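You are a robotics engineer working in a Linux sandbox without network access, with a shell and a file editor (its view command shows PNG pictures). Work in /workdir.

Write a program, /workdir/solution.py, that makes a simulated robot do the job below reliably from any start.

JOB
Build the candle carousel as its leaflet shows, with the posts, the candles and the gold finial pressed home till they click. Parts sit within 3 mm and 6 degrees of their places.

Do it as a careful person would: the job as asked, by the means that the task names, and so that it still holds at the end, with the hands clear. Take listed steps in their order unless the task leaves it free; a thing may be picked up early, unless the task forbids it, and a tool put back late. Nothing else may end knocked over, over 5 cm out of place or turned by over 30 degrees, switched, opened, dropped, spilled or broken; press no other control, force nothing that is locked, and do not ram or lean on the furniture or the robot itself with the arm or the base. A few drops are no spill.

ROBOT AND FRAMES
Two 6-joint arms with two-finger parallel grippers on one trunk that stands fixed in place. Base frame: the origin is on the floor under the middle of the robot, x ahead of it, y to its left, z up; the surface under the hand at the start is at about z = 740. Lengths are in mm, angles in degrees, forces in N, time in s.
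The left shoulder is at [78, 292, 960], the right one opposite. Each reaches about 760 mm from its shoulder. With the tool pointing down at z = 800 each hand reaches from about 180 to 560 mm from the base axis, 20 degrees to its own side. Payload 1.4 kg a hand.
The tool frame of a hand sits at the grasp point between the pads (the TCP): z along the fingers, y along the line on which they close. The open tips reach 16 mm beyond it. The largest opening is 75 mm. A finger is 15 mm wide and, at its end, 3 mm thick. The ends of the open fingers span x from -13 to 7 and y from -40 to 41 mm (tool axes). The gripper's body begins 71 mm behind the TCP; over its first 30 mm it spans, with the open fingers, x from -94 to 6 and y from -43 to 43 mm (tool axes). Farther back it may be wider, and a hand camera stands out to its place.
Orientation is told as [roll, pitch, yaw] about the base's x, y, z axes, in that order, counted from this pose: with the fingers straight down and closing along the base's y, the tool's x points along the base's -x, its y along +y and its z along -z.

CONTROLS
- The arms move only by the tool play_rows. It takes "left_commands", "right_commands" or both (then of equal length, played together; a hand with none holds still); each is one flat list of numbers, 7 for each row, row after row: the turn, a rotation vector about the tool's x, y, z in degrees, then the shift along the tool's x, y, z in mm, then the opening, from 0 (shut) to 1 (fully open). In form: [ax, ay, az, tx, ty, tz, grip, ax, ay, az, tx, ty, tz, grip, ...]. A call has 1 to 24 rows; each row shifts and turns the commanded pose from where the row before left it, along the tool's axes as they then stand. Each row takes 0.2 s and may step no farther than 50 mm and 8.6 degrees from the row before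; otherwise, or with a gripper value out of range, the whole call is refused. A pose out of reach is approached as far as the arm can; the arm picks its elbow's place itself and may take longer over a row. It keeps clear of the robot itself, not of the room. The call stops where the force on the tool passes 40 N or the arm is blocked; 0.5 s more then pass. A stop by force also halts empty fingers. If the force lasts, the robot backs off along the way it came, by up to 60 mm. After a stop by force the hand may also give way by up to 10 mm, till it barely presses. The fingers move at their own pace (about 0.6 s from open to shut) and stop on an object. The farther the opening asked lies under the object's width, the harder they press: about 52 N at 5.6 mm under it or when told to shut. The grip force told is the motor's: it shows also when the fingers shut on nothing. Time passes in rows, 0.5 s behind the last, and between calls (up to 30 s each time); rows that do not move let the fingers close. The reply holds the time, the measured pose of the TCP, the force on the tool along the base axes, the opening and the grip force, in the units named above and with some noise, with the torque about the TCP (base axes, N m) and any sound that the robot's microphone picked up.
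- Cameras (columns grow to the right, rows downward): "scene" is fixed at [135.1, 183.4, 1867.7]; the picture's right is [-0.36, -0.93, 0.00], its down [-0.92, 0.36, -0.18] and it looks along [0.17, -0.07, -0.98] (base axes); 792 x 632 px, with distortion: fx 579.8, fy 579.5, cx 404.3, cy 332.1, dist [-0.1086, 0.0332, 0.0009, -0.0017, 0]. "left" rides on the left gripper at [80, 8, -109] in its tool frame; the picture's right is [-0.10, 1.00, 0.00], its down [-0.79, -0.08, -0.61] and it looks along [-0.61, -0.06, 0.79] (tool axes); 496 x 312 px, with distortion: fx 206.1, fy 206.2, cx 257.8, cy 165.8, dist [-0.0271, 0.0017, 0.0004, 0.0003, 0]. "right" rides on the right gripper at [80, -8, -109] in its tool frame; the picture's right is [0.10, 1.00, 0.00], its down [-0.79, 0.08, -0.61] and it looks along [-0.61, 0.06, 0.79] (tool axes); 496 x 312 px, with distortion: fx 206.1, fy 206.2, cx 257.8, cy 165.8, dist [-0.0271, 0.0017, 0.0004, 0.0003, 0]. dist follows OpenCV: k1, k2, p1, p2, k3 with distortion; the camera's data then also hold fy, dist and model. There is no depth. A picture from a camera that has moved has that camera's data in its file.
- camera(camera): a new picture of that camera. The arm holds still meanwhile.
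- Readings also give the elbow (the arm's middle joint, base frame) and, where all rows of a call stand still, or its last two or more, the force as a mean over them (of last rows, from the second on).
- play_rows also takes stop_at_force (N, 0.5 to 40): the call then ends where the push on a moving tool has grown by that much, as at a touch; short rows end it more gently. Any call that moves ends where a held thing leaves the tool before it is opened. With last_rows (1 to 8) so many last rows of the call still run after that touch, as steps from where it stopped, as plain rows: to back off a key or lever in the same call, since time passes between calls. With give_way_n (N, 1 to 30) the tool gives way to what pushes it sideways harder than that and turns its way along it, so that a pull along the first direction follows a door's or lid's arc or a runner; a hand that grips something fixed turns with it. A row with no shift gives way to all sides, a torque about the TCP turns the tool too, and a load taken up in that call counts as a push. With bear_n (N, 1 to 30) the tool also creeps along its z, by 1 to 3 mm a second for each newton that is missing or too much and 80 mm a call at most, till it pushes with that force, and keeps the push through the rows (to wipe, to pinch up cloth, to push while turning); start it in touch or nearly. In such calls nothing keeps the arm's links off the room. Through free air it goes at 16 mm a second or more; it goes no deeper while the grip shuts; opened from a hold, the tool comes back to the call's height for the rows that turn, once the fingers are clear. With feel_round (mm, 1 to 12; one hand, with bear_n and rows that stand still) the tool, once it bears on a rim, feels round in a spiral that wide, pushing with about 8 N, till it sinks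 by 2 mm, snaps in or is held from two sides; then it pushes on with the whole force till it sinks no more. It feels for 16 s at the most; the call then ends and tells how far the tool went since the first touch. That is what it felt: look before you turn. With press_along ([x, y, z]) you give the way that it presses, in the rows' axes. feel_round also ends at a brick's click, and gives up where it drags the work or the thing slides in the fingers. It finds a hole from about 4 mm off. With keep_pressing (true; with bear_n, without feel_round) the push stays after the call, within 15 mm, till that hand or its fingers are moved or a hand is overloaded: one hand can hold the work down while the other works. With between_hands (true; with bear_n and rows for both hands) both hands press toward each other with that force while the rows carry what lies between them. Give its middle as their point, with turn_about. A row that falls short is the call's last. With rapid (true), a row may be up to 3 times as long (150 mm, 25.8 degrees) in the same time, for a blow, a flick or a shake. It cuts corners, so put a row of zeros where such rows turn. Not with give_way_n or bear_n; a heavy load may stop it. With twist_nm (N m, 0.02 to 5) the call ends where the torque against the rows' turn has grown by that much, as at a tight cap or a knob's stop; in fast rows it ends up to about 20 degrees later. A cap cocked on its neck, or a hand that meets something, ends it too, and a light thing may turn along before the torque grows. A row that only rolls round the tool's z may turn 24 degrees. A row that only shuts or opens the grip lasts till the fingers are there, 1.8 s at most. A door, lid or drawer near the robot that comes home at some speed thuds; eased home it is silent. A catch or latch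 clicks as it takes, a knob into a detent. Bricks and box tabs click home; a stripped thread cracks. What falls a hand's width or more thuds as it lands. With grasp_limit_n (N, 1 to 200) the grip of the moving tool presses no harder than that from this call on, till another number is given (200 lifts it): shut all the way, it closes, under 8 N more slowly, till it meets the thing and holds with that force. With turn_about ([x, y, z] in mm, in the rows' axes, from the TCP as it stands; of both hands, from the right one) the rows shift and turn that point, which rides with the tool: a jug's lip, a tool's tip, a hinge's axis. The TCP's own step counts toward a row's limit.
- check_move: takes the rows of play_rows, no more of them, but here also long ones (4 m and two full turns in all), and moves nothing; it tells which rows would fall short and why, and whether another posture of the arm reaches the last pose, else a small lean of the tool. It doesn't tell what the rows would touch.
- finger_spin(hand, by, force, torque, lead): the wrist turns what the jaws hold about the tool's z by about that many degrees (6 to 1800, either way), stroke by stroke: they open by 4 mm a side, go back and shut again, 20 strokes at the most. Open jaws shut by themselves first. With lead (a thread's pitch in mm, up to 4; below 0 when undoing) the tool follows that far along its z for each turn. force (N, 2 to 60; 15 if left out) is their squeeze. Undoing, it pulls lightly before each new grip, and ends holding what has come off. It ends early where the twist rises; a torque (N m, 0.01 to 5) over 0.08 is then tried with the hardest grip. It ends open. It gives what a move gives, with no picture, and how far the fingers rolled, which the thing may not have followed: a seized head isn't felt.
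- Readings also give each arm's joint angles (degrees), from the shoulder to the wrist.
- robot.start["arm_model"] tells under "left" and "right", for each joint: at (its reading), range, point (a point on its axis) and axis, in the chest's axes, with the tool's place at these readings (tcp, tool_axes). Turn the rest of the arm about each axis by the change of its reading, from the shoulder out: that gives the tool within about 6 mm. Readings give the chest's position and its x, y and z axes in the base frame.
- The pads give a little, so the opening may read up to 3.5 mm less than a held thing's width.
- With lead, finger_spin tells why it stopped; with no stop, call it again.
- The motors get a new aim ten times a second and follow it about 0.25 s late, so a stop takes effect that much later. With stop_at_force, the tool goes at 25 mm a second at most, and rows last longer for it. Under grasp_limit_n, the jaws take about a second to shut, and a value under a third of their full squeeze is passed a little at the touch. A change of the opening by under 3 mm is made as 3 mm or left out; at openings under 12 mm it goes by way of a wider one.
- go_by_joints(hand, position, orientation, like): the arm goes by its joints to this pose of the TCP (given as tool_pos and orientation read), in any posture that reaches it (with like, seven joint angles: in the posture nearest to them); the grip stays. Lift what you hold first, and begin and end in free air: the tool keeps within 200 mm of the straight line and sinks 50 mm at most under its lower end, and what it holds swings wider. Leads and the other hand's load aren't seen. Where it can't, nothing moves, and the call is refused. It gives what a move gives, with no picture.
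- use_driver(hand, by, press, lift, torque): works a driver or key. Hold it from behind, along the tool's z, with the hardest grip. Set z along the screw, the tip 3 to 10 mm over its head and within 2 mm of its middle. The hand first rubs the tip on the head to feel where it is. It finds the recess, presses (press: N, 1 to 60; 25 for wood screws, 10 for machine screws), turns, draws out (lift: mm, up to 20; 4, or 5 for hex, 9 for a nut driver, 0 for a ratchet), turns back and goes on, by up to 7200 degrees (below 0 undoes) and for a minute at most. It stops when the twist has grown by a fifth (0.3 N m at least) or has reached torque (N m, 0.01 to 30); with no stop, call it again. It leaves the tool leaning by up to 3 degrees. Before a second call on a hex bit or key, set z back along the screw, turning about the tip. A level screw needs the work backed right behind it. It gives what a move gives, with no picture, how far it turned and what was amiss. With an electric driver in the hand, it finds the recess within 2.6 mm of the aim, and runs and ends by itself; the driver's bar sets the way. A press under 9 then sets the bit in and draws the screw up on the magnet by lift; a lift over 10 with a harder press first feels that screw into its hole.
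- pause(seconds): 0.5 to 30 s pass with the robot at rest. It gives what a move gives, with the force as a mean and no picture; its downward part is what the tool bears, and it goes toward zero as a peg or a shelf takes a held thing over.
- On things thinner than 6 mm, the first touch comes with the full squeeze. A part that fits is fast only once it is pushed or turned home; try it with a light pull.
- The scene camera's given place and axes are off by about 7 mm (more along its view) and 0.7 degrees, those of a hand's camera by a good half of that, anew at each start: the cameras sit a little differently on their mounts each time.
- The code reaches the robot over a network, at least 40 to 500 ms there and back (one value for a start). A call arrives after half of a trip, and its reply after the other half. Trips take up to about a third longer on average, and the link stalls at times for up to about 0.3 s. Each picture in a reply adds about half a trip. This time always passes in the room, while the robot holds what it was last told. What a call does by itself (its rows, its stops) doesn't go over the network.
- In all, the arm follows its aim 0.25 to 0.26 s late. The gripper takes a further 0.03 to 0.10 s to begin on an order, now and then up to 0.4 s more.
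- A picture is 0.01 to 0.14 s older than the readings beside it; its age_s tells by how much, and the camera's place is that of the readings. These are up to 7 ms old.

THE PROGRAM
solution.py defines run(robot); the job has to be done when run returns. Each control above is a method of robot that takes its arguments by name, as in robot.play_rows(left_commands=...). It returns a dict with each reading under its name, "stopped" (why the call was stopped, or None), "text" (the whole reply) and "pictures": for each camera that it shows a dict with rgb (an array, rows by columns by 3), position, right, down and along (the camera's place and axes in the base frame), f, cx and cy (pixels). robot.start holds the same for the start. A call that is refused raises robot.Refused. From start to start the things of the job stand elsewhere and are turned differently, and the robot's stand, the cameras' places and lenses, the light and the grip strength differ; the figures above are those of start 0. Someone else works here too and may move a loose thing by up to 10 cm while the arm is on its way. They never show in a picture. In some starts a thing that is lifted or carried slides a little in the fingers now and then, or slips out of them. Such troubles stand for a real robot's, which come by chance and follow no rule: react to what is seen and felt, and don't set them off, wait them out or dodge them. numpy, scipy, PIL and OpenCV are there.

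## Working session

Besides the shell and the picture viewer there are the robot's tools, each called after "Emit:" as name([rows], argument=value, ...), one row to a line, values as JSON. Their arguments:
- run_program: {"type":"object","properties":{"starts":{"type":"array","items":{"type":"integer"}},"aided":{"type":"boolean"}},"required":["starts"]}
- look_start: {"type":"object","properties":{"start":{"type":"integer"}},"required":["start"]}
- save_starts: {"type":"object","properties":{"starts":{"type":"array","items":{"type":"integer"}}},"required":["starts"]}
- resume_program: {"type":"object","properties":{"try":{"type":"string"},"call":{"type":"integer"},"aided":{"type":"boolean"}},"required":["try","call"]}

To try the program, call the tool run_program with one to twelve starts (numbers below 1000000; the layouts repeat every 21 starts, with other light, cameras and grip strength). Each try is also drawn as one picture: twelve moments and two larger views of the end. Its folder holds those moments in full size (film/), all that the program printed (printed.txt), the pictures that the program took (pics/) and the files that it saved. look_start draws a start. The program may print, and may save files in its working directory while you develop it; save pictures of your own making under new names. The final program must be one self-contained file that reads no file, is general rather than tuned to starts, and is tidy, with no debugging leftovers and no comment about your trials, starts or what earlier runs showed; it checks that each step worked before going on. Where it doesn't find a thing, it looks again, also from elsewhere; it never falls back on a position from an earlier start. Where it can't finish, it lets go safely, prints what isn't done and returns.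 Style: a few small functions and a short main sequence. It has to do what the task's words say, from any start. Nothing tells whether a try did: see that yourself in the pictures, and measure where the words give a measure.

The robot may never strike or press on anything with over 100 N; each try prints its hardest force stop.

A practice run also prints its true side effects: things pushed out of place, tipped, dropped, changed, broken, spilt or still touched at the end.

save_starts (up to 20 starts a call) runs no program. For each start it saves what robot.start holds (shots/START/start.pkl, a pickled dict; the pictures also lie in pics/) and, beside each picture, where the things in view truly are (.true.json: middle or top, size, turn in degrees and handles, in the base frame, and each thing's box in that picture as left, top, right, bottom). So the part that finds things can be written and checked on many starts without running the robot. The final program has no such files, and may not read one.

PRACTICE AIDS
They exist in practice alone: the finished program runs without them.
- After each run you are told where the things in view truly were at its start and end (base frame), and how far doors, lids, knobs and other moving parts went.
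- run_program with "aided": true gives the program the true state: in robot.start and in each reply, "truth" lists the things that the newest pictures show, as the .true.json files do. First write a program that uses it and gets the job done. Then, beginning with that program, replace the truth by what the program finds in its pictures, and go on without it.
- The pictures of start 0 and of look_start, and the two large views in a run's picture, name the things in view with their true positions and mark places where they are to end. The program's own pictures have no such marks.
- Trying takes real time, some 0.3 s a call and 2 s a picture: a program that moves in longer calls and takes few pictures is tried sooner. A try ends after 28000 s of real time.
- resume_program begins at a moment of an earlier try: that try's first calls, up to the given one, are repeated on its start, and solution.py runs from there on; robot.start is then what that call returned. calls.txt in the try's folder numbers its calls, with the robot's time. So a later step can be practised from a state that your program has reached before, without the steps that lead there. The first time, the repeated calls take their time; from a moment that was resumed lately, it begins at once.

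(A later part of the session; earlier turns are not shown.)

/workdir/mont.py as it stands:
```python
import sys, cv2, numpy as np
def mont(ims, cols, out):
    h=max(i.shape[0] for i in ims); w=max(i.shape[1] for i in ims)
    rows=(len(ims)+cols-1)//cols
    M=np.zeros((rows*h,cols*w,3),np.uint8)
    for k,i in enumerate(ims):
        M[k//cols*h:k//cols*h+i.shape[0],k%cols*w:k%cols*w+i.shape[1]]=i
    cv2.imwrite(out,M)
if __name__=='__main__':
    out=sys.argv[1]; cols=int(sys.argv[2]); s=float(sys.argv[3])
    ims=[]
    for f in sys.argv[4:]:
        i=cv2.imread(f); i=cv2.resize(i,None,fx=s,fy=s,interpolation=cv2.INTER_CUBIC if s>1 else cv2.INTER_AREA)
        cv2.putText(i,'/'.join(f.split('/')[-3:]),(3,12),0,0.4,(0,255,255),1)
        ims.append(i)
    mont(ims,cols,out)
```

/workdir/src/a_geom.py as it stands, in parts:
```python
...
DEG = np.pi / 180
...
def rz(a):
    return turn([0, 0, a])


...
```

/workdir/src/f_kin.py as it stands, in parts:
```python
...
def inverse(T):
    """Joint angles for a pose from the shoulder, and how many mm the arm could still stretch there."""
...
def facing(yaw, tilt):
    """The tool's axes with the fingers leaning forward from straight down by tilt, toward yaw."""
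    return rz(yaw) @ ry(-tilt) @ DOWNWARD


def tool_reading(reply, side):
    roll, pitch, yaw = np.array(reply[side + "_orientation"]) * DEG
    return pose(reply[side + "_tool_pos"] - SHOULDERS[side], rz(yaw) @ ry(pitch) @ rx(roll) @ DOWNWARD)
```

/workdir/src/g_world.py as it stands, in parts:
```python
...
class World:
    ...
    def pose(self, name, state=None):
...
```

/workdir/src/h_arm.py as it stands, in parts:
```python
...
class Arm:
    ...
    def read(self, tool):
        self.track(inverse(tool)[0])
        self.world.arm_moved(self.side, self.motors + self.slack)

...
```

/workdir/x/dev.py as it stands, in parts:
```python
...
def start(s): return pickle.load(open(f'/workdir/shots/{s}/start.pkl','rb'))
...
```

```bash
cd /workdir && cat src/f_kin.py src/g_world.py src/h_arm.py src/i_room.py src/j_plan.py
```

```text
# ---------------------------------------------------------------- the arms' geometry

SIDES = ("left", "right")
SHOULDERS = {"left": np.array([60.0, 300, 960]), "right": np.array([60.0, -300, 960])}
WRIST_TO_TCP = np.array([44, 0, 166.3])
DOWNWARD = np.diag([-1.0, 1, -1])
JOINT_RANGE = np.array([[-148, -88, -88, -178, -88, -118], [148, 118, 85, -2, 88, 118]]) * DEG
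BACKLASH = np.array([0.16, 0.02, 0, 0, 0.06, 0.03]) * DEG
FRICTION = np.array([0.22, 0.8, 0.45, 0.38, 0.38, 0.45]) * DEG
STIFFNESS = np.array([80, 80, 80, 12, 10, 10]) * 1000.0


def forward(q):
    """The tool's pose from the shoulder at these joint angles."""
    plane, pitch = rz(q[0]), ry(q[1] + q[2] + q[3])
    wrist = plane @ ([20, 0, 0] + ry(q[1])[:, 2] * 264 + ry(q[1] + q[2]) @ [245, 0, 60] - pitch[:, 2] * 74)
    R = plane @ pitch @ rx(q[4]) @ rz(q[5]) @ DOWNWARD
    return pose(wrist + R @ WRIST_TO_TCP, R)


def inverse(T):
    """Joint angles for a pose from the shoulder, and how many mm the arm could still stretch there."""
    wrist = T[:3, 3] - T[:3, :3] @ WRIST_TO_TCP
    bearing = np.arctan2(wrist[1], wrist[0])
    M = rz(-bearing) @ T[:3, :3] @ DOWNWARD
    pitch = np.arctan2(M[0, 2], M[2, 2])
    x, z = np.hypot(*wrist[:2]) - 20 + 74 * np.sin(pitch), wrist[2] + 74 * np.cos(pitch)
    span, forearm = np.hypot(x, z), np.hypot(245, 60)
    upper = np.arctan2(x, z) - np.arccos(np.clip((264 ** 2 + span ** 2 - forearm ** 2) / (528 * span), -1, 1))
    elbow = np.arctan2(60, 245) - np.arctan2(z - 264 * np.cos(upper), x - 264 * np.sin(upper)) - upper
    return np.array([bearing, upper, elbow, pitch - upper - elbow, -np.arcsin(np.clip(M[1, 2], -1, 1)),
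                     np.arctan2(M[1, 0], M[1, 1])]), 264 + forearm - span


def deflection(q, force, point):
    """How far the joints' aim must lead for the tool to exert a force at a point of its frame."""
    places = [carry(forward(q + step), point) for step in np.eye(6) * 1e-4]
    return (places - carry(forward(q), point)) @ force * 1e4 / STIFFNESS


def leverage(q):
    """How far ahead of each joint the weight beyond it hangs, in metres."""
    elbow = 0.264 * np.sin(q[1])
    forearm = 0.245 * np.cos(q[1] + q[2]) + 0.06 * np.sin(q[1] + q[2])
    hand = -0.18 * np.sin(q[1] + q[2] + q[3]) * np.cos(q[4])
    return np.array([0, 3.4 * elbow + 2.2 * forearm + 1.4 * hand, 2.2 * forearm + 1.4 * hand, 1.4 * hand, 0, 0])


def facing(yaw, tilt):
    """The tool's axes with the fingers leaning forward from straight down by tilt, toward yaw."""
    return rz(yaw) @ ry(-tilt) @ DOWNWARD


def tool_reading(reply, side):
    roll, pitch, yaw = np.array(reply[side + "_orientation"]) * DEG
    return pose(reply[side + "_tool_pos"] - SHOULDERS[side], rz(yaw) @ ry(pitch) @ rx(roll) @ DOWNWARD)


# ---------------------------------------------------------------- what is known of the world

def doubts(shift, tilt=0.0, spin=0.0):
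    """Standard deviations of a nudge: shift in mm (one or three), tilt and spin in degrees."""
    return np.r_[np.ones(3) * shift, np.array([tilt, tilt, spin]) * DEG]


def kind(name):
    return name.split()[0]


class World:
    """A Kalman filter over the poses of parts and cameras and the errors of the arms.

    Every frame has a parent, an anchor pose in it and a nudge to that pose, which is part of the state."""

    def __init__(self, start):
        self.state, self.covariance = np.zeros(0), np.zeros((0, 0))
        self.rows, self.parent, self.anchor = {}, {}, {}
        self.joints, self.hands, self.stated_mount = {}, {}, {}
        self.tints = {camera: [] for camera in start["pictures"]}
        for camera, data in start["pictures"].items():
            Picture(data, self.tints[camera])
        self.put("scene camera", None, stated_pose(start["pictures"]["scene"]), doubts(8, 0.7, 0.7))
        for side in SIDES:
            model = start["arm_model"][side]
            tool = pose(model["tcp"] + 960 * UP, turn(turn_of(np.array(model["tool_axes"]).T @ DOWNWARD)) @ DOWNWARD)
            self.stated_mount[side] = inv(tool) @ stated_pose(start["pictures"][side])
            self.put(side + " shoulder", None, pose(SHOULDERS[side] - 8 * UP, ry(-0.8 * DEG)), doubts([18, 12, 6], 0.5))
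            self.reset(side + " offsets", np.array([1, 1, 1, 4, 3.5, 3.5]) * DEG)
            self.reset(side + " sag", np.array([0, 0.5, 0.5, 0.8, 0, 0]) * DEG)
            self.reset(side + " play", PLAY)
            self.put(side, side + " shoulder", np.eye(4), doubts(1.5, 0.2, 0.2))
            self.put(side + " camera", side, self.stated_mount[side], doubts(3.5, 0.4, 0.4))
            self.joints[side] = inverse(tool_reading(start, side))[0]
            self.hands[side] = hand_shape(side, start[side + "_opening"])

    def reset(self, name, deviations):
        if name not in self.rows:
            self.rows[name] = np.arange(6) + len(self.state)
            self.state, self.covariance = np.pad(self.state, (0, 6)), np.pad(self.covariance, (0, 6))
        rows = self.rows[name]
        self.state[rows] = self.covariance[rows] = self.covariance[:, rows] = 0
        self.covariance[rows, rows] = deviations ** 2

    def loosen(self, name, deviations, height=0.0):
        """Doubts a pose more; the thing is taken to turn about the point at this height on its axis."""
        spread = np.diag(deviations)
        if height:
            spread[:3, 3:] = np.cross(height * self.anchor[name][:3, 2], spread[3:, 3:]).T
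        self.covariance[np.ix_(self.rows[name], self.rows[name])] += spread @ spread.T

    def put(self, name, parent, local, deviations):
        self.parent[name], self.anchor[name] = parent, local
        self.reset(name, deviations)

    def arm_moved(self, side, joints):
        """Takes new joint angles; the farther the arm went, the less is known of the play in its joints."""
        kept = np.exp(-np.abs(joints - self.joints[side]).max() / (6 * DEG))
        rows = self.rows[side + " play"]
        self.state[rows] *= kept
        self.covariance[rows] *= kept
        self.covariance[:, rows] *= kept
        self.loosen(side + " play", PLAY * np.sqrt(1 - kept ** 2))
        self.joints[side] = joints

    def bend(self, side, q, state):
        part = [state[self.rows[side + name]] for name in (" offsets", " play", " sag")]
        return part[0] + part[1] + part[2] * leverage(q)

    def pose(self, name, state=None):
        if name is None:
            return np.eye(4)
        state = self.state if state is None else state
        local = nudged(self.anchor[name], state[self.rows[name]])
        if name in SIDES:
            local = forward(self.joints[name] + self.bend(name, self.joints[name], state)) @ local
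        return self.pose(self.parent[name], state) @ local

    def relative(self, frame, name, state=None):
        return inv(self.pose(frame, state)) @ self.pose(name, state)

    def solve(self, side, T):
        """Joint readings at which the tool truly has pose T, and the arm's stretch to spare."""
        flange = inv(self.pose(side + " shoulder")) @ T @ inv(nudged(self.anchor[side], self.state[self.rows[side]]))
        q, spare = inverse(flange)
        return q - self.bend(side, q, self.state), spare

    def chain(self, name):
        if name is None:
            return []
        errors = [name + part for part in (" offsets", " play", " sag")] if name in SIDES else []
        return [name] + errors + self.chain(self.parent[name])

    def sensitivity(self, frame, name, state, about):
        """The nudge from the pose `about` to the pose of name in frame, and its derivative by the state."""
        now = gap(about, self.relative(frame, name, state))
        slope = np.zeros((6, len(state)))
        for block in set(self.chain(frame)) ^ set(self.chain(name)):
            for row in self.rows[block]:
                if self.covariance[row, row] > 0:
                    moved = state.copy()
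                    moved[row] += 1e-4
                    slope[:, row] = (gap(about, self.relative(frame, name, moved)) - now) * 1e4
        return now, slope

    def spread(self, frame, name):
        slope = self.sensitivity(frame, name, self.state, self.relative(frame, name))[1]
        return slope @ self.covariance @ slope.T

    def learn(self, frame, name, measured, information, pull):
        """Takes in a measurement of the pose of name in frame."""
        state = self.state
        for _ in range(3):
            off, slope = self.sensitivity(frame, name, state, measured)
            shared = self.covariance @ slope.T
            gain = shared @ np.linalg.inv(np.eye(6) + information @ slope @ shared)
            before, state = state, self.state + gain @ (pull - information @ (off + slope @ (self.state - state)))
            if np.abs(slope[3:] @ (state - before)).max() < 0.3 * DEG:
                break
        self.state = state
        self.covariance -= gain @ information @ shared.T
        self.covariance = (self.covariance + self.covariance.T) / 2

    def things(self):
        return [name for name in self.parent if kind(name) in SHAPES]

    def shape(self, name):
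        return self.hands[name] if name in SIDES else SHAPES[kind(name)]

    def fit(self, picture, camera, name, expected=None, spread=None):
        """Fits a thing's outline to a picture, near where it is believed to be unless told otherwise."""
        eye = inv(self.pose(camera))
        others = [(self.shape(other), eye @ self.pose(other)) for other in self.things() + list(SIDES) if other != name]
        if expected is None:
            expected, spread = self.relative(camera, name), self.spread(camera, name)
        return fit_outline(picture, self.shape(name), expected, spread, others, eye[:3, 2])

    def observe(self, picture, camera, name, needed=0.55):
        """Learns from a thing in a picture. Gives the share of its outline that was found, None if out of view."""
        fit = self.fit(picture, camera, name)
        if fit and fit[3] >= needed:
            self.learn(camera, name, *fit[:3])
        return fit and fit[3]


PLAY = np.array([0.08, 0.06, 0.07, 0.08, 0.06, 0.1]) * DEG


# ---------------------------------------------------------------- moving an arm

class Arm:
    """Moves one arm to true poses, making up for the friction, backlash and softness of its joints."""

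    def __init__(self, robot, world, side):
        self.robot, self.world, self.side = robot, world, side
        self.motors = inverse(tool_reading(robot.start, side))[0]
        self.slack, self.way = np.zeros(6), np.zeros(6)
        self.lag = np.c_[FRICTION, np.zeros((6, 2))]
        self.doubt = np.array([np.diag([0.2 * f, 0.1 * DEG, 0.25 * DEG]) ** 2 for f in FRICTION])
        self.opening = self.width = 75.0
        self.reply, self.aim = robot.start, None
        self.take_stand()

    def pose(self):
        return self.world.pose(self.side)

    def take_stand(self):
        """Makes the pose that the arm is in its aim."""
        reading = tool_reading(self.reply, self.side)
        self.note(self.robot.go_by_joints(hand=self.side, position=list(self.reply[self.side + "_tool_pos"]),
                                          orientation=list(self.reply[self.side + "_orientation"])))
        self.aim, self.way = reading, np.zeros(6)

    def track(self, motors):
        self.slack = np.clip(self.slack - (motors - self.motors), -BACKLASH, BACKLASH)
        self.motors = motors

    def read(self, tool):
        self.track(inverse(tool)[0])
        self.world.arm_moved(self.side, self.motors + self.slack)

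    def note(self, reply):
        self.reply, self.width = reply, reply[self.side + "_opening"]
        self.read(tool_reading(reply, self.side))
        self.world.hands[self.side] = hand_shape(self.side, round(self.width * 4) / 4)

    def play(self, aims, **options):
        """Sends the tool's aim through these poses, a row for each."""
        rows = []
        for aim in aims:
            start, change = self.aim, gap(self.aim, aim)
            count = int(max(np.linalg.norm(change[:3]) / 49, np.linalg.norm(change[3:]) / (8.4 * DEG))) + 1
            for share in np.arange(1, count + 1) / count:
                step, self.aim = inv(self.aim) @ nudged(start, change * share), nudged(start, change * share)
                rows += [*(turn_of(step[:3, :3]) / DEG), *step[:3, 3], self.opening / 75]
        for first in range(0, len(rows), 7 * 24):
            commands = [float(v) for v in rows[first:first + 7 * 24]]
            self.note(self.robot.play_rows(**{self.side + "_commands": commands}, **options))
            if self.reply["stopped"]:
                break
        reply = self.reply
        if reply["stopped"] or "bear_n" in options:
            self.take_stand()
        return reply

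    def grip(self, opening, **options):
        self.opening = opening
        return self.play([self.aim], **options)

    def lag_rates(self, q):
        """What the joints' lag behind their aim depends on: way of motion, a constant, and the weight they bear."""
        return np.c_[self.way, np.ones(6), leverage(q)]

    def follow(self, path, forces=None, point=np.zeros(3), rest=1):
        """Moves the joints through a path of angles, exerting these forces at a point of the tool's frame."""
        links, aims = self.motors + self.slack, []
        for number, q in enumerate(path):
            moving = np.abs(q - links) > 0.03 * DEG
            self.way, links = np.where(moving, np.sign(q - links), self.way), np.where(moving, q, links)
            aim = q + self.way * BACKLASH + (self.lag * self.lag_rates(q)).sum(1)
            aims.append(forward(aim if forces is None else aim + deflection(q, forces[number], point)))
        for q in path[:-1]:
            self.track(q)
        reply = self.play(aims + aims[-1:] * rest)
        return reply

    def learn_lag(self):
        """Learns from how far the joints stayed behind their aim after a free move."""
        rates = self.lag_rates(self.motors)
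        surprise = inverse(self.aim)[0] - self.motors - (self.lag * rates).sum(1)
        for joint in np.flatnonzero(np.abs(surprise * self.way) < 1.2 * DEG):
            self.doubt[joint] += np.eye(3) * (0.015 * DEG) ** 2
            shared = self.doubt[joint] @ rates[joint]
            gain = shared / (rates[joint] @ shared + (0.2 * DEG) ** 2)
            self.lag[joint] += gain * surprise[joint]
            self.doubt[joint] -= np.outer(gain, shared)

    def line(self, goals, step=30.0):
        """Joint angles along straight lines through the goal poses, slowing down toward the last."""
        path, here, q = [], self.pose(), self.motors
        for number, goal in enumerate(goals):
            change, end = gap(here, goal), self.world.solve(self.side, goal)[0]
            if number < len(goals) - 1 and np.abs(end - q).max() < 0.1 * DEG:
                continue
            count = int(max(np.linalg.norm(change[:3]) / step, np.linalg.norm(change[3:]) / (6.5 * DEG),
                            np.abs(end - q).max() / (7 * DEG))) + 1
            shares = np.arange(1, count + 1) / count
            if number == len(goals) - 1 and np.linalg.norm(change[:3]) / count > 8:
                shares = np.r_[shares[:-1], 1 - np.array([0.4, 0.1, 0]) / count]
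            path += [self.world.solve(self.side, nudged(here, change * share))[0] for share in shares]
            here, q = goal, end
        return path

    def move(self, *goals, step=30.0):
        """A move through free air."""
        reply = self.follow(self.line(goals, step))
        if not reply["stopped"]:
            self.learn_lag()
        return reply

    def picture(self):
        """A picture from the hand's camera, taken at rest."""
        for _ in range(3):
            picture = Picture(self.robot.camera(camera=self.side)["pictures"][self.side], self.world.tints[self.side])
            before = forward(self.motors)
            self.read(pose(-SHOULDERS[self.side]) @ picture.stated @ inv(self.world.stated_mount[self.side]))
            if np.linalg.norm(gap(before, forward(self.motors)) * doubts(1, 200 / DEG, 200 / DEG)) < 1.2:
                break
        return picture


# ---------------------------------------------------------------- keeping clear

PLATFORM = np.mgrid[90:151:15, -425:426:10, 853:894:20].reshape(3, -1).T
LEAFLET_FOOT, LEAFLET_LEAN = 615.0, 0.5


def links(q, T, side):
    """The arm's links and the camera as capsules (end, end, radius), for joint angles q and tool pose T."""
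    wrist = carry(T, -WRIST_TO_TCP)
    pitch, forearm = rz(q[0]) @ ry(q[1] + q[2] + q[3]), rz(q[0]) @ ry(q[1] + q[2])
    knuckle = wrist + 74 * pitch[:, 2]
    camera = carry(T, [87, 8 if side == "left" else -8, -119])
    return [(wrist, wrist + 55 * pitch[:, 0], 44), (wrist, knuckle, 44), (knuckle, knuckle - forearm @ [245, 0, 30], 48),
            (camera, camera, 25), (camera, carry(T, [-20, 0, -135]), 8)]


def distance_to(capsule, points):
    a, b, radius = capsule
    share = np.clip((points - a) @ (b - a) / ((b - a) @ (b - a) + 1e-9), 0, 1)
    return np.linalg.norm(points - a - share[:, None] * (b - a), axis=1) - radius


class Room:
    """The things round an arm, as points on their surfaces."""

    def __init__(self, world, side, reach=0.0, **changed):
        """changed gives other poses for some things, or None for those to be left out."""
        self.world, self.side = world, side
        self.wall = max(LEAFLET_FOOT, reach)
        poses = {name: world.pose(name) for name in world.things() if side not in world.chain(name)} | changed
        self.points = np.vstack([carry(T, world.shape(name).skin) for name, T in poses.items() if T is not None]
                                + [PLATFORM + world.pose(side + " shoulder")[:3, 3] - SHOULDERS[side]])
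        self.tree = cKDTree(self.points)

    def free(self, points):
        """How far points are from the table and from the leaning leaflet."""
        return np.minimum(points[:, 2] - TABLE,
                          (self.wall + LEAFLET_LEAN * (points[:, 2] - TABLE) - points[:, 0]) / np.hypot(1, LEAFLET_LEAN))

    def reserve(self, T):
        """Joint angles for tool pose T, and what the arm has to spare there in mm or degrees."""
        q, spare = self.world.solve(self.side, T)
        return q, min(spare, (q - JOINT_RANGE[0]).min() / DEG, (JOINT_RANGE[1] - q).min() / DEG)

    def clearance(self, T, hand, load=(), tips=0.0):
        """The least gap, up to 30 mm, between the room and the arm with its load; negative if T is out of reach.

        The fingertips count as farther from the table by tips."""
        q, reserve = self.reserve(T)
        if reserve < 3:
            return reserve - 100
        corners, capsules = carry(T, hand.extent), links(q, T, self.side)
        gaps = [30, self.free(corners + np.outer(hand.extent[:, 2] > -20, tips * UP)).min()]
        if len(load):
            gaps += [self.free(carry(T, load)).min(), self.tree.query(carry(T, load), distance_upper_bound=30)[0].min()]
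        for a, b, radius in capsules:
            near = self.points[self.tree.query_ball_point((a + b) / 2, np.linalg.norm(b - a) / 2 + radius + 30)]
            gaps += [self.free(np.array([a, b])).min() - radius, distance_to((a, b, radius), near).min(initial=30)]
        near = carry(inv(T), self.points[self.tree.query_ball_point(carry(T, hand.middle), hand.radius + 30)])
        near = near[(abs(near - hand.middle) < hand.extent.max(0) - hand.middle + 30).all(1)]
        return min(gaps + [(near @ planes[:, :3].T + planes[:, 3]).max(1).min(initial=30) for planes, _ in hand.hulls])

    def route(self, a, b, hand, load=()):
        """Poses that lead from a to b round whatever stands between, or None.

        Near a and b the way may be as narrow as it is there."""
        ends = [(T[:3, 3], self.clearance(T, hand, load)) for T in (a, b)]

        def passable(start, end, margin):
            change = gap(start, end)
            count = int(np.linalg.norm(change[:3]) / 15 + np.linalg.norm(change[3:]) / (6 * DEG)) + 1
            for share in sorted(np.arange(1, count + 1) / count, key=lambda share: share * 7.3 % 1):
                T = nudged(start, change * share)
                needed = min(margin, *(narrow - 3 + 0.15 * max(0, np.linalg.norm(T[:3, 3] - place) - 60)
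                                       for place, narrow in ends))
                if self.clearance(T, hand, load) < needed:
                    return False
            return True

        def way_up(T, height, margin):
            for back in (0, 50, 100):
                out = T @ pose([0, 0, -back])
                over = lifted(out, max(0, height - out[2, 3]))
                if passable(T, out, margin) and passable(out, over, margin):
                    return [out, over]
            return None

        for margin in (20, 11, 4):
            if passable(a, b, margin):
                return [b]
            for height in np.arange(min(a[2, 3], b[2, 3]) + 30, 1130, 35):
                out, home = way_up(a, height, margin), way_up(b, height, margin)
                if out and home and passable(out[1], home[1], margin):
                    return out + home[::-1] + [b]
        return None


# ---------------------------------------------------------------- choosing grips

# Where a part is gripped: height on its axis, how near the fingertips, its width there; how far it slides into
# its seat; whether it clicks; and the leans of the hand against its axis, best first.
Part = namedtuple("Part", "height tips width travel clicks leans")
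PARTS = {
    "turntable": Part(122, 2, 11.8, 35, False, (20, 30, 10, 40, 50, 60, 75)),
    "toadstool": Part(31, 8, 31, 11, False, (46, 42, 50, 30, 15, 0, 60, 75)),
    "tree": Part(35.5, 8, 26, 11, False, (46, 42, 50, 30, 15, 0, 60, 75)),
    "post": Part(95, 2, 18, 13, True, (30, 20, 40, 10, 50, 0, 60, 75)),
    "candle": Part(46, 4, 13.9, 11, True, (25, 35, 15, 45, 5, 52, -10, 60, 75)),
    "bridge": Part(10, 10, 28, 53, False, (25, 35, 15, 0, 42, -15)),
    "fan": Part(20.5, 10, 28.8, 34, False, (25, 35, 15, 44, 0)),
    "finial": Part(17.5, 9, 21.6, 10, True, (56, 62, 70, 84, 100, 115, 45, 30, 15, -84, -68, -52)),
}
Grip = namedtuple("Grip", "score side lean pick place")
GAPE = 20


def hold(name, lean):
    """The tool's pose on a part."""
    part, R = PARTS[kind(name)], facing(0, lean * DEG)
    return pose(part.height * UP - R @ [0.35 * part.tips - 4, 0, part.tips], R)


def tool_poses(name, P, lean):
    """The tool's poses on a part at pose P, round the part's axis."""
    if kind(name) == "bridge":
        spins = (0, np.pi)
    elif P[2, 2] < 0.7:
        spins = np.arctan2(P[2, 1], P[2, 0]) + np.array([0, np.pi])
    else:
        spins = np.arange(-170, 171, 10) * DEG - np.arctan2(P[1, 0], P[0, 0])
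    return [P @ pose([0, 0, 0], rz(spin)) @ hold(name, lean) for spin in spins]


def ease(room, T, hand, rise):
    """How well the arm can work at tool pose T and rise from it; below zero if it cannot."""
    q, reserve = room.reserve(T)
    reserve = min(reserve, room.reserve(lifted(T, rise + 30))[1])
    if reserve < 4:
        return -1
    narrow = room.clearance(T, hand, tips=20)
    if narrow > 2:
        narrow = min(narrow, room.clearance(lifted(T, rise), hand, tips=20))
    if narrow < 2:
        return -1
    return 20 + 3 * min(narrow, 8) + 0.5 * min(narrow, 20) + min(reserve, 20) - 4 * (q[4] ** 2 + 0.5 * q[5] ** 2)


def best_pose(room, name, poses, lean):
    part = PARTS[kind(name)]
    hand = hand_shape(room.side, part.width + GAPE)
    return max(((ease(room, T, hand, part.travel + 10), T) for P in poses for T in tool_poses(name, P, lean)),
               key=lambda option: option[0])


def choose_grip(world, name, start, goal, sides=SIDES):
    """The best way for one arm to take a part from pose start to pose goal, or None."""
    grips, edge = [], max(start[0, 3], goal[0, 3]) + 35
    for side in sides:
        here, there = (Room(world, side, edge, **{name: P}) for P in (start, goal))
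        for rank, lean in enumerate(PARTS[kind(name)].leans):
            picking, pick = best_pose(here, name, [start], lean)
            if picking > 0:
                placing, place = best_pose(there, name, [goal], lean)
                if placing > 0:
                    grips.append(Grip(min(picking, placing) + 0.3 * (picking + placing) - 1.5 * rank, side, lean, pick, place))
    return max(grips, key=lambda grip: grip.score, default=None)
```

```bash
cd /workdir && cat x/aid.py x/dev.py mk.py build.py tab.py; python3 tab.py; ls runs/011_start2; head -30 runs/011_start2/calls.txt | cut -c1-300
```

```text
import pickle, time
np.set_printoptions(precision=2,suppress=True,linewidth=170)
NAMES={'carousel base':'base','carousel turntable':'turntable','wooden fir tree':'tree','wooden toadstool':'toadstool','green bridge':'bridge','carousel fan wheel':'fan','turned post':'post','red carousel candle':'candle','gold finial':'finial','drilled storage block':'block'}
LOG=[]
def put_truth(world,things,sd=.4):
    n={}
    for t in things:
        k=NAMES.get(t['name'])
        if not k: continue
        n[k]=n.get(k,0)+1;name=k+(f' {n[k]}' if k in('toadstool','post','candle') else '')
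        if k=='finial':
            R=rz(t['yaw']*DEG)@ry(-t['tilt']*DEG);T=pose(np.array(t['centre'])-17*R[:,2],R)
        else: T=pose(t['centre'][:2]+[745 if k in('post','candle') else 740],rz((t['yaw']+30*(k=='turntable'))*DEG))
        world.put(name,None,T,doubts([sd,sd,.3],.1,.4))
def dump(name='log.pkl'): pickle.dump(LOG,open(name,'wb'))
class Spy:
    def __init__(s,robot): s.r=robot;s.start=robot.start;s.last=None
    def __getattr__(s,k):
        f=getattr(s.r,k)
        def g(**kw):
            s.last=f(**kw);return s.last
        return g
def D(v): return v/doubts(1,1,1)
def view_pose(world,side,P,dist,yaw,tilt,elev):
    R=facing(yaw,tilt);ray=rz(yaw)@[np.cos(elev),0,-np.sin(elev)]
    return pose(P-dist*ray-R@world.relative(side,side+' camera')[:3,3],R)
def heard(r): return ' / '.join(l for l in r['text'].split('\n') if not l.startswith(('left_','right_','chest','t:','stops so far','left joints','right joints')))
def snap(W,side,data,tag,**k):
    cam=side+' camera'
    LOG.append(dict(tag=tag,side=side,pic=data,tints=list(W.tints[side]),cam=W.pose(cam),poses={n:W.pose(n) for n in W.things()+list(SIDES)},opening={s:W.hands[s].extent[:4,1].max()*-2 for s in SIDES},**k))
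import sys,glob,pickle,json,inspect,os
os.environ['OMP_NUM_THREADS']=os.environ['OPENBLAS_NUM_THREADS']='1'
sys.path[:0]=['/workdir','/workdir/x']
for f in sorted(glob.glob('/workdir/src/*.py')): exec(compile(open(f).read(),f,'exec'))
from mont import mont
from scipy.spatial import cKDTree
np.set_printoptions(precision=2,suppress=True,linewidth=170)
def defaults(f): return {k:v.default for k,v in inspect.signature(f).parameters.items()}
def truth(s):
    th={}
    for c in ('scene','left','right'):
        for t in json.load(open(f'/workdir/shots/{s}/pics/000_{c}.true.json'))['things']: th[(t['name'],tuple(t['centre']))]=t
    return list(th.values())
def start(s): return pickle.load(open(f'/workdir/shots/{s}/start.pkl','rb'))
def cov(t,r): return np.diag(np.r_[np.ones(3)*t,np.ones(3)*r*DEG]**2)
def draw(pic,shape,T,others=(),box=500,pad=10,up=None):
    o=Outline(pic,shape,T,others,up);u=o.pixels
    if not len(u): return np.zeros((50,50,3),np.uint8)
    x0,y0=np.maximum(u.min(0).astype(int)-pad,0);x1,y1=np.minimum(u.max(0).astype(int)+pad,pic.size)
    s=min(box/(x1-x0),box/(y1-y0),9)
    im=cv2.resize(np.clip(pic.rgb[y0:y1,x0:x1,::-1]*170,0,255).astype(np.uint8),None,fx=s,fy=s,interpolation=cv2.INTER_CUBIC)
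    d,q=o.candidates(pic,2);ok=((abs(d)<.7)&(q>.2)).any(1)
    for p,k in zip(u,ok): cv2.circle(im,tuple((((p-[x0,y0]+.5)*s-.5)*16).astype(int)),18,(255,255,0) if k else (255,0,255),-1,cv2.LINE_AA,4)
    return cv2.rotate(im,cv2.ROTATE_180) if pic.size[0]==496 else im
def joint(build,P,free,views,widths=(1.5,1.2,1,.8,.6,.5,.4,.4),psig=2.,quiet=False):
    """views: list of dict(pic,T,others,sig)"""
    P=dict(P);P0=dict(P);n=len(free)
    for v in views: v.setdefault('T0',v['T'])
    for w in widths:
        sh=build(**P);alt=[build(**{**P,k:P[k]+.02}) for k in free]
        A=np.eye(n)/psig**2;b=np.array([P0[k]-P[k] for k in free])/psig**2;keep=[];E=[]
        for v in views:
            pic,T=v['pic'],v['T'];o=Outline(pic,sh,T,v.get('others',()),v.get('up'))
            d,q=o.candidates(pic,3);J=o.rates(pic,T);eye=inv(T)[:3,3];step=2.5*np.linalg.norm(carry(T,sh.middle))/pic.focal[0]
            K=[]
            for a in alt:
                X=a.borders(eye,step)[0];dist,i=cKDTree(X).query(o.points)
                K.append(((pic.project(carry(T,X[i]))-o.pixels)*o.normals).sum(1)/.02*(dist<.06))
            K=np.array(K).T.reshape(len(d),n);bel=q*np.exp(-.5*(d/w)**2);bel/=bel.sum(1,keepdims=True)+.25;W=bel.sum(1)/w**2;r=(bel*d).sum(1)/w**2
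            pr=np.linalg.inv(v.get('sig',cov(10,3)));H=(J.T*W)@J+pr;g=J.T@r-pr@gap(v['T0'],T);B=(K.T*W)@J;Hi=np.linalg.inv(H)
            A+=(K.T*W)@K-B@Hi@B.T;b+=K.T@r-B@Hi@g;keep.append((Hi,g,B));E.append(((bel*d*d).sum(),bel.sum(),(bel.sum(1)>.4).sum(),len(d)))
        x=np.linalg.solve(A,b)
        for k,y in zip(free,x): P[k]+=y
        for v,(Hi,g,B) in zip(views,keep): v['T']=nudged(v['T'],Hi@(g-B.T@x))
    E=np.sum(E,0);sd=np.sqrt(np.diag(np.linalg.inv(A)))
    if not quiet: print('rms %.3f found %.2f'%(np.sqrt(E[0]/E[1]),E[2]/E[3]),' '.join(f'{k}={P[k]:.2f}'+(f'~{s:.1f}' if s>.15 else '') for k,s in zip(free,sd)))
    return P
import sys,json,subprocess,glob
# mk.py runfile [start ...]: builds solution.py with the aids; TRUTH from the saved start of that layout
args=sys.argv[1:];extra=['x/aid.py']
if len(args)>1:
    th={}
    for s in (int(args[1])%21,int(args[1])%21+21):
        for f in glob.glob(f'shots/{s}/pics/000_*.true.json'):
            for t in json.load(open(f))['things']: th[(t['name'],tuple(t['centre']))]={k:t[k] for k in('name','centre','yaw','tilt')}
    open('x/_truth.py','w').write('TRUTH='+repr(list(th.values()))+'\n');extra.append('x/_truth.py');print(len(th),'things')
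subprocess.run(['python3','build.py']+extra+[args[0]])
import glob,sys
src=''.join(open(f).read() for f in sorted(glob.glob('/workdir/src/*.py')))
for f in sys.argv[1:]: src+='\n\n'+open(f).read()
open('/workdir/solution.py','w').write(src)
import json,pickle,glob,numpy as np
short={'carousel base':'base','carousel turntable':'tt','wooden fir tree':'tree','wooden toadstool':'toad','green bridge':'br','carousel fan wheel':'fan','turned post':'post','red carousel candle':'cand','gold finial':'fin','drilled storage block':'blk'}
for s in range(23):
    th={}
    for c in ('scene','left','right'):
        for t in json.load(open(f'shots/{s}/pics/000_{c}.true.json'))['things']:
            th[(t['name'],tuple(t['centre']))]=t
    d=pickle.load(open(f'shots/{s}/start.pkl','rb'))
    sc=d['pictures']['scene']
    print(s,'cam',sc['position'].round(),sc['along'].round(2),round(sc['f']),'L',np.round(d['left_tool_pos']),'R',np.round(d['right_tool_pos']))
    print('   ',' '.join(f"{short.get(t['name'],t['name'])}({t['centre'][0]:.0f},{t['centre'][1]:.0f}"+(f",{t['yaw']:.0f}" if short.get(t['name']) in('base','br','blk','fin') else '')+(f",t{t['tilt']}" if t['tilt'] else '')+")" for t in sorted(th.values(),key=lambda t:t['name']) if short.get(t['name']) not in ('cand','post')), 'z',set(t['foot_top_z'][0] for t in th.values()))
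0 cam [ 135.  183. 1868.] [ 0.17 -0.07 -0.98] 580 L [ 274.  194. 1019.] R [ 296. -405.  958.]
    base(457,194,-178) fan(348,-160) tt(489,493) blk(535,-39,-86) fin(302,144,-91,t84) br(224,244,-84) tree(321,339) toad(285,429) toad(362,598) z {745.0, 739.0, 740.0}
1 cam [ 200.  324. 1800.] [ 0.2  -0.29 -0.94] 645 L [255. 474. 999.] R [ 271. -453.  959.]
    base(507,104,-86) fan(337,-223) tt(522,398) blk(502,-170,-75) fin(363,254,90,t84) br(295,86,103) tree(304,239) toad(363,376) toad(530,300) z {745.0, 739.0, 740.0}
2 cam [ 228.   73. 1856.] [ 0.13  0.03 -0.99] 677 L [316. 109. 963.] R [ 264. -466. 1005.]
    base(489,36,-93) fan(372,-201) tt(562,237) fin(311,339,166,t84) br(306,27,107) tree(382,192) toad(385,447) toad(597,373) z {745.0, 739.0, 740.0}
3 cam [ 110.  730. 1401.] [ 0.24 -0.73 -0.64] 730 L [314. 105. 962.] R [ 341. -199.  961.]
    base(451,-2,-87) fan(367,-321) tt(463,260) blk(547,-227,-93) fin(232,249,-168,t84) br(279,70,70) tree(464,156) toad(265,329) toad(360,243) z {745.0, 739.0, 740.0}
4 cam [  25.  269. 2128.] [ 0.24 -0.16 -0.96] 773 L [320. 100. 962.] R [ 364. -221.  962.]
    base(494,31,92) fan(321,-298) carousel leaflet(738,-29) tt(520,276) blk(527,-186,-96) fin(248,364,-29,t84) br(324,111,101) tree(386,446) toad(264,272) toad(383,285) z {745.0, 739.0, 740.0}
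5 cam [ 224.  229. 1799.] [ 0.15 -0.2  -0.97] 622 L [323.  82. 963.] R [ 327. -272.  962.]
    base(457,0,112) fan(318,-373) tt(310,332) blk(499,-258,-87) fin(310,192,-108,t84) br(227,41,-84) tree(250,209) toad(492,209) toad(566,231) z {745.0, 739.0, 740.0}
6 cam [ -328. -1346.  1756.] [ 0.41  0.72 -0.56] 794 L [292. 412. 958.] R [ 315. -237. 1018.]
    base(465,-50,-90) fan(422,-461) tt(476,180) blk(584,-271,-94) fin(287,56,159,t84) br(317,-92,98) tree(386,-190) toad(456,292) toad(629,108) z {745.0, 739.0, 740.0}
7 cam [ 154.  251. 1762.] [ 0.21 -0.2  -0.96] 556 L [336. 204. 961.] R [ 281. -442.  982.]
    base(483,98,-96) fan(357,-118) tt(451,311) fin(631,272,-157,t84) br(299,229,103) tree(313,406) toad(416,430) toad(593,378) z {745.0, 739.0, 740.0}
8 cam [ 160.   16. 1852.] [ 0.2  -0.01 -0.98] 612 L [ 325.  223. 1014.] R [ 293. -418.  984.]
    base(499,221,-82) fan(315,-88) tt(538,420) blk(517,-36,-105) fin(278,382,92,t84) br(307,52,0) tree(420,427) toad(344,188) toad(431,526) z {745.0, 739.0, 740.0}
9 cam [ 292. -351. 1752.] [ 0.16  0.32 -0.93] 544 L [319. 101. 962.] R [ 362. -243.  961.]
    base(465,-50,-90) fan(353,-292) tt(516,185) blk(581,-289,-89) fin(402,175,-99,t84) br(298,61,-72) tree(275,241) toad(427,355) toad(339,207) z {745.0, 739.0, 740.0}
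10 cam [ 275.  220. 1732.] [ 0.19 -0.19 -0.96] 645 L [310. 120. 986.] R [ 349. -183.  961.]
    base(489,42,-104) fan(441,-206) tt(549,316) blk(599,-199,-93) fin(577,216,51,t84) br(290,150,-65) tree(276,287) toad(441,286) toad(416,223) z {745.0, 739.0, 740.0}
11 cam [ 113.  -95. 1866.] [ 0.24  0.16 -0.96] 600 L [300. 150. 998.] R [ 262. -462.  960.]
    base(463,62,-92) fan(352,-227) tt(492,313) fin(366,243,60,t84) br(306,70,-92) tree(352,299) toad(312,372) toad(264,213) z {745.0, 739.0, 740.0}
12 cam [  60.  331. 2119.] [ 0.21 -0.16 -0.96] 794 L [ 283.  180. 1027.] R [ 288. -422.  983.]
    base(460,135,-83) fan(347,-111) tt(555,373) fin(372,298,80,t84) br(265,152,-60) tree(279,329) toad(401,458) toad(343,474) z {745.0, 739.0, 740.0}
13 cam [ 201.   86. 1822.] [ 0.21 -0.16 -0.96] 664 L [267.  51. 963.] R [ 242. -487.  961.]
    base(495,21,-72) fan(349,-264) tt(516,248) blk(545,-248,-98) fin(321,200,142,t84) br(307,51,91) tree(281,-99) toad(332,265) toad(502,396) z {745.0, 739.0, 740.0}
14 cam [  89.  -92. 1840.] [ 0.22  0.07 -0.97] 593 L [309. 124. 963.] R [ 261. -464.  960.]
    base(456,72,95) fan(243,-207) tt(502,338) blk(469,-180,-70) fin(273,348,-108,t84) br(246,160,-84) tree(476,451) toad(266,297) toad(349,260) z {745.0, 739.0, 740.0}
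15 cam [ 329.  855. 1395.] [ 0.13 -0.77 -0.62] 672 L [ 301.  152. 1006.] R [ 271. -454.  961.]
    base(530,78,-101) fan(364,-225) tt(475,316) blk(569,-181,-106) fin(390,299,95,t84) br(318,99,77) tree(301,323) toad(472,466) toad(336,249) z {745.0, 739.0, 740.0}
16 cam [ 185.  285. 1758.] [ 0.19 -0.31 -0.93] 603 L [304. 134. 963.] R [ 338. -204.  962.]
    base(540,27,96) fan(291,-260) tt(490,220) blk(572,-232,-81) fin(277,16,36,t84) br(412,-222,87) tree(351,268) toad(556,340) toad(367,185) z {745.0, 739.0, 740.0}
17 cam [ 309.    3. 1811.] [ 0.18 -0.12 -0.98] 625 L [305. 384. 962.] R [ 268. -289.  962.]
    base(560,-59,89) fan(395,-314) tt(599,223) blk(570,-321,-89) fin(451,197,-118,t84) br(381,9,101) tree(532,101) toad(397,-154) toad(451,101) z {745.0, 739.0, 740.0}
18 cam [ -46.  914. 1725.] [ 0.35 -0.63 -0.69] 794 L [321. 102. 962.] R [ 342. -195.  961.]
    base(480,42,-88) fan(400,-170) carousel leaflet(726,158) tt(531,332) blk(600,-185,-95) fin(368,210,-144,t84) br(293,120,74) tree(303,252) toad(450,191) toad(364,452) z {745.0, 739.0, 740.0}
19 cam [ 186.  342. 1834.] [ 0.16 -0.17 -0.97] 640 L [339. 204. 962.] R [ 292. -413.  960.]
    base(453,197,-88) fan(380,-181) carousel leaflet(718,297) tt(490,395) blk(555,-49,-95) fin(227,534,1,t84) br(225,70,81) tree(297,225) toad(384,403) toad(332,467) z {745.0, 739.0, 740.0}
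20 cam [  44.  331. 1826.] [ 0.26 -0.22 -0.94] 648 L [334. 210. 963.] R [ 286. -429.  985.]
    base(462,160,-100) fan(294,-202) carousel leaflet(719,35) tt(478,396) blk(515,-102,-93) fin(353,-41,174,t84) br(279,160,106) tree(339,455) toad(338,384) toad(503,532) z {745.0, 739.0, 740.0}
21 cam [  80.  -32. 1846.] [ 0.29  0.07 -0.95] 619 L [ 214.  510. 1005.] R [ 297. -405.  985.]
    base(457,194,-178) fan(348,-160) tt(489,493) fin(302,144,-91,t84) br(224,244,-84) tree(321,339) toad(285,429) toad(362,598) z {745.0, 739.0, 740.0}
22 cam [-475. -952. 2048.] [ 0.49  0.54 -0.68] 794 L [307. 126. 962.] R [ 270. -453.  959.]
    base(507,104,-86) fan(337,-223) carousel leaflet(734,87) tt(522,398) blk(502,-170,-75) fin(363,254,90,t84) br(295,86,103) tree(304,239) toad(363,376) toad(530,300) z {745.0, 739.0, 740.0}
calls.txt
film
film.png
log.pkl
pics
printed.txt
solution.py
1 0.9 s go_by_joints
2 1.7 s go_by_joints
3 5.4 s play_rows
4 7.8 s play_rows
5 12.5 s play_rows
6 12.6 s camera
7 17.6 s play_rows
8 22.4 s play_rows
9 22.6 s camera
10 28.0 s play_rows
11 32.6 s play_rows
12 32.7 s camera
13 35.3 s play_rows
14 35.4 s camera
15 37.0 s play_rows
16 38.4 s play_rows
17 39.4 s play_rows
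18 41.3 s play_rows
19 41.4 s camera
20 45.0 s play_rows
21 45.1 s camera
22 46.9 s play_rows
23 47.1 s camera
24 49.6 s play_rows
25 51.7 s play_rows
26 53.1 s play_rows
27 53.2 s camera
28 54.4 s play_rows
29 55.4 s play_rows
30 57.6 s play_rows
```

View /workdir/runs/011_start2/film.png

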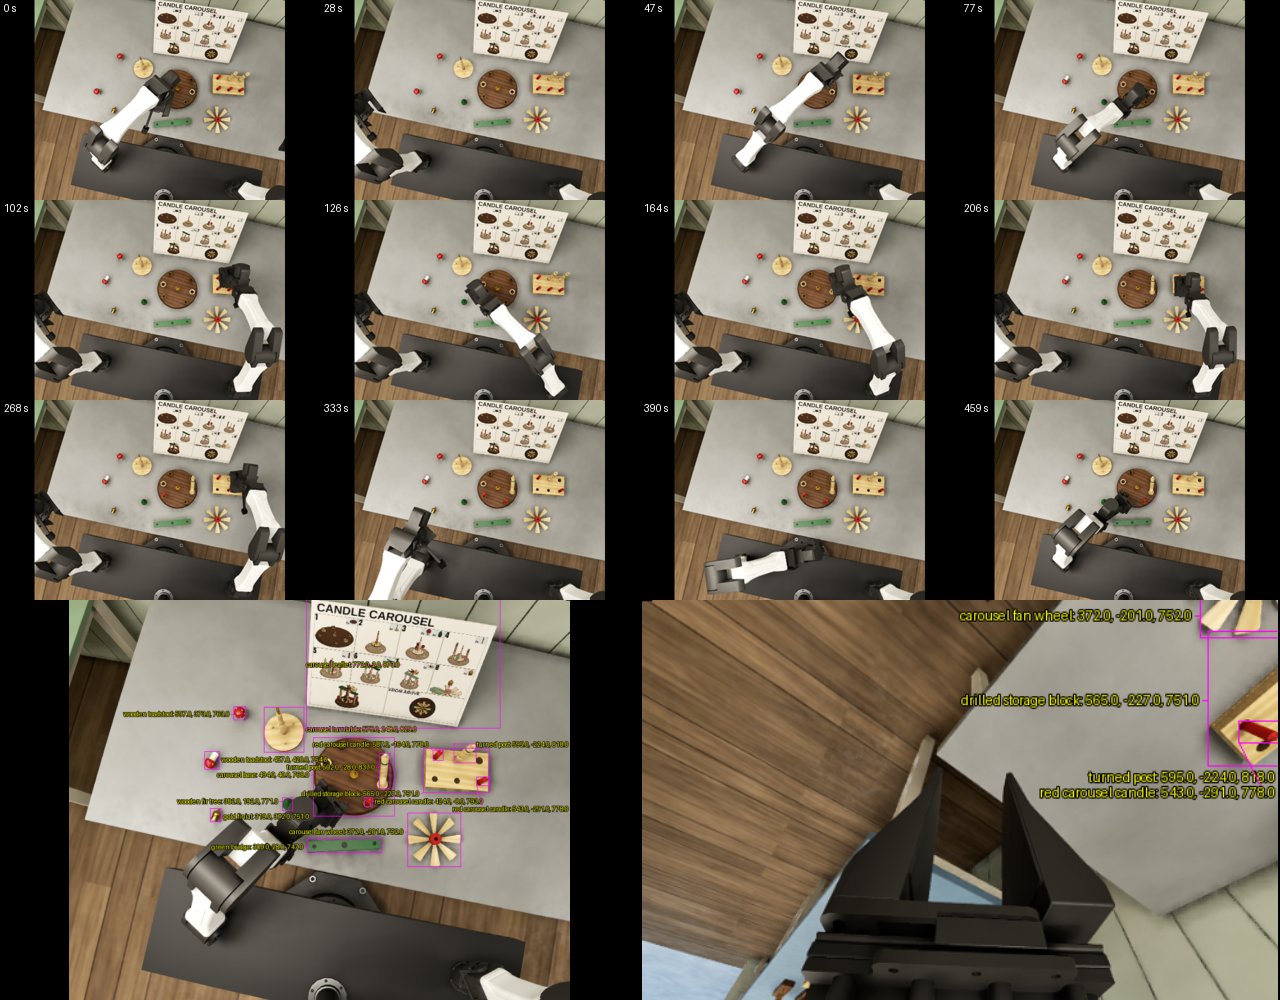

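```bash
cd /workdir && python3 -c "
import pickle,numpy as np
d=pickle.load(open('shots/2/start.pkl','rb'))
m=d['arm_model']['left']
for k,v in m.items(): print(k,v)
print(d['text'][:1500])
print(d['left_joint angles'])
exec(open('x/dev.py').read())
print(inverse(tool_reading(d,'left'))[0]/DEG)
for sg,side in((1,'left'),):
    T=pose(rz(sg*55*DEG)@[250,0,70],facing(sg*55*DEG,0));print(inverse(T)[0]/DEG)
"; tail -32 runs/011_start2/printed.txt | cut -c1-250
```

```text
at [32.23, 17.27, 0.0, 88.31, 73.32, 89.42, 31.88]
range [[-148.0, 173.0], [-88.0, 118.0], [0.0, 0.0], [2.0, 175.0], [-88.0, 88.0], [2.0, 178.0], [-118.0, 118.0]]
point [[60.0, 300.0, -40.9], [76.9, 289.3, 0.0], [76.9, 289.3, 0.0], [143.2, 247.5, 252.1], [356.4, 113.1, 244.1], [391.1, 91.3, 170.9], [358.0, 111.7, 134.8]]
axis [[0.0, 0.0, -1.0], [0.5333, 0.8459, 0.0], [0.0, 0.0, 0.0], [0.5333, 0.8459, 0.0], [0.5333, 0.8459, 0.0], [0.8457, -0.5332, 0.0192], [-0.0108, 0.0189, 0.9998]]
slides [False, False, False, False, False, False, False]
tcp [315.5, 109.5, 3.4]
tool_axes [[-0.9999, 0.0062, -0.0109], [0.0064, 0.9998, -0.0188], [0.0108, -0.0189, -0.9998]]
t: 0.0
left_tool_pos: [315.6, 109.2, 963.4]
left_orientation: [-1.1, -0.6, -0.4]
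left_contact_force: [0.8, 0.3, 0.0]
left_moment: [-0.04, 0.0, 0.03]
left_opening: 75.0
left_grip_force: 0.0
left_joint angles: [32.2, 17.3, 0.0, 88.3, 73.3, 89.4, 31.9]
left_elbow: [143.1, 247.1, 1212.1]
right_tool_pos: [264.4, -466.1, 1004.6]
right_orientation: [-0.6, -0.3, -0.2]
right_contact_force: [0.2, -1.1, -0.4]
right_moment: [0.0, 0.0, 0.03]
right_opening: 75.0
right_grip_force: 0.1
right_joint angles: [-33.5, 5.5, 0.0, 93.2, 80.7, 90.3, -33.4]
right_elbow: [98.1, -325.0, 1222.9]
chest position: [-0.2, 0.1, 960.2]
chest axes: [[1.0, -0.0004, 0.0], [0.0004, 1.0, 0.0], [0.0, 0.0, 1.0]]
[32.2, 17.3, 0.0, 88.3, 73.3, 89.4, 31.9]
[-32.24  17.34  -1.78 -16.65  -0.62  31.84]
[55.    5.72 -2.84 -2.88 -0.    0.  ]
   press 4 off [   2.77 -106.74] h -184.7 F [-0.92, 0.63, 1.44] t 419.1 
  look 58 base 0.80 d=1.1, bridge 0.00 d=0.0, post 1 0.05 d=0.0, turntable 0.00 d=0.0
   eased off [  33.83 -196.28] h -257.1 F [2.1, 0.0, 1.9] t 420.6 left hand out of reach, approached as far as the arm can: row 3 (row 3: the arm would meet the robot's body; short by 4.0 mm and 0.0 degrees)
  look 59 base 0.49 d=1.3, turntable 0.11 d=0.0
  seated [-0.    0.    0.   -0.    0.   30.54]
finial (np.float64(106.43202057107266), 'left', 70) t 422.7
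  travel left 1 err [ -91.43 -221.5   -85.8 ] t 424.2 stopped in row 2 (left hand): the force on the tool passed its limit at 72 N (the readings are from after the stop); the commanded pose is now the measured one
  look 60 
  look 61 finial 0.00 d=0.0
  grasp err [-2.09  0.45  2.36]
  grasp err [-3.6   1.48 -2.17]
  grasp err [-2.95  1.39  0.65]
  width 0.0 39.9 
  lifted 0.0 
  look 62 finial 0.00 d=0.0
  in hand [-0.  0. -0.  0.  0.  0.]
  travel left 5 err [-3.51  1.66 -4.76] t 440.0 
  look 63 bridge 0.04 d=0.0, fan 0.07 d=0.0, turntable 0.00 d=0.0, finial 0.01 d=0.0
   hover off [-0.74 -3.2 ] h 13.5 F [-1.1, -0.2, 1.2] t 441.7 
  look 64 bridge 0.07 d=0.0, fan 0.06 d=0.0, turntable 0.07 d=0.0, finial 0.01 d=0.0
   sd [3.17 3.08 1.94 1.66 1.9  7.74] off [-0.34 -3.08 13.86]
   enter off [-1.09 -2.17] h 1.4 F [-0.4, 0.1, 1.8] t 443.7 
   down off [-0.97 -1.86] h -2.1 F [1.4, -0.7, 1.7] t 444.8 
   press 4 off [-14.58 -12.28] h -39.1 F [-1.07, 0.08, 1.96] t 446.2 
   press 10 off [-45.21 -29.26] h -120.5 F [-0.3, -0.16, 1.28] t 447.8 
   press 18 off [-38.9  -36.47] h -187.8 F [-1.6, 0.8, 14.5] t 449.6 
   press 26 off [ -9.85 -24.42] h -176.7 F [-2.1, -0.5, 11.1] t 450.8 stopped in row 3 (left hand): the force on the tool passed its limit at 114 N (the readings are from after the stop); the commanded pose is now the measured one
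   press 34 off [ -6.46 -25.15] h -179.2 F [-1.1, 1.0, 3.7] t 453.2 stopped in row 5 (left hand): the force on the tool passed its limit at 46 N (the readings are from after the stop); the commanded pose is now the measured one
  look 65 base 0.43 d=0.0, turntable 0.00 d=0.0
   eased off [ -5.3  -26.85] h -178.5 F [0.7, 0.5, -1.5] t 455.4 
  look 66 base 0.41 d=0.0, bridge 0.00 d=0.0, turntable 0.13 d=0.0
  seated [   0.      0.      0.     -0.     -0.   -148.11]
```

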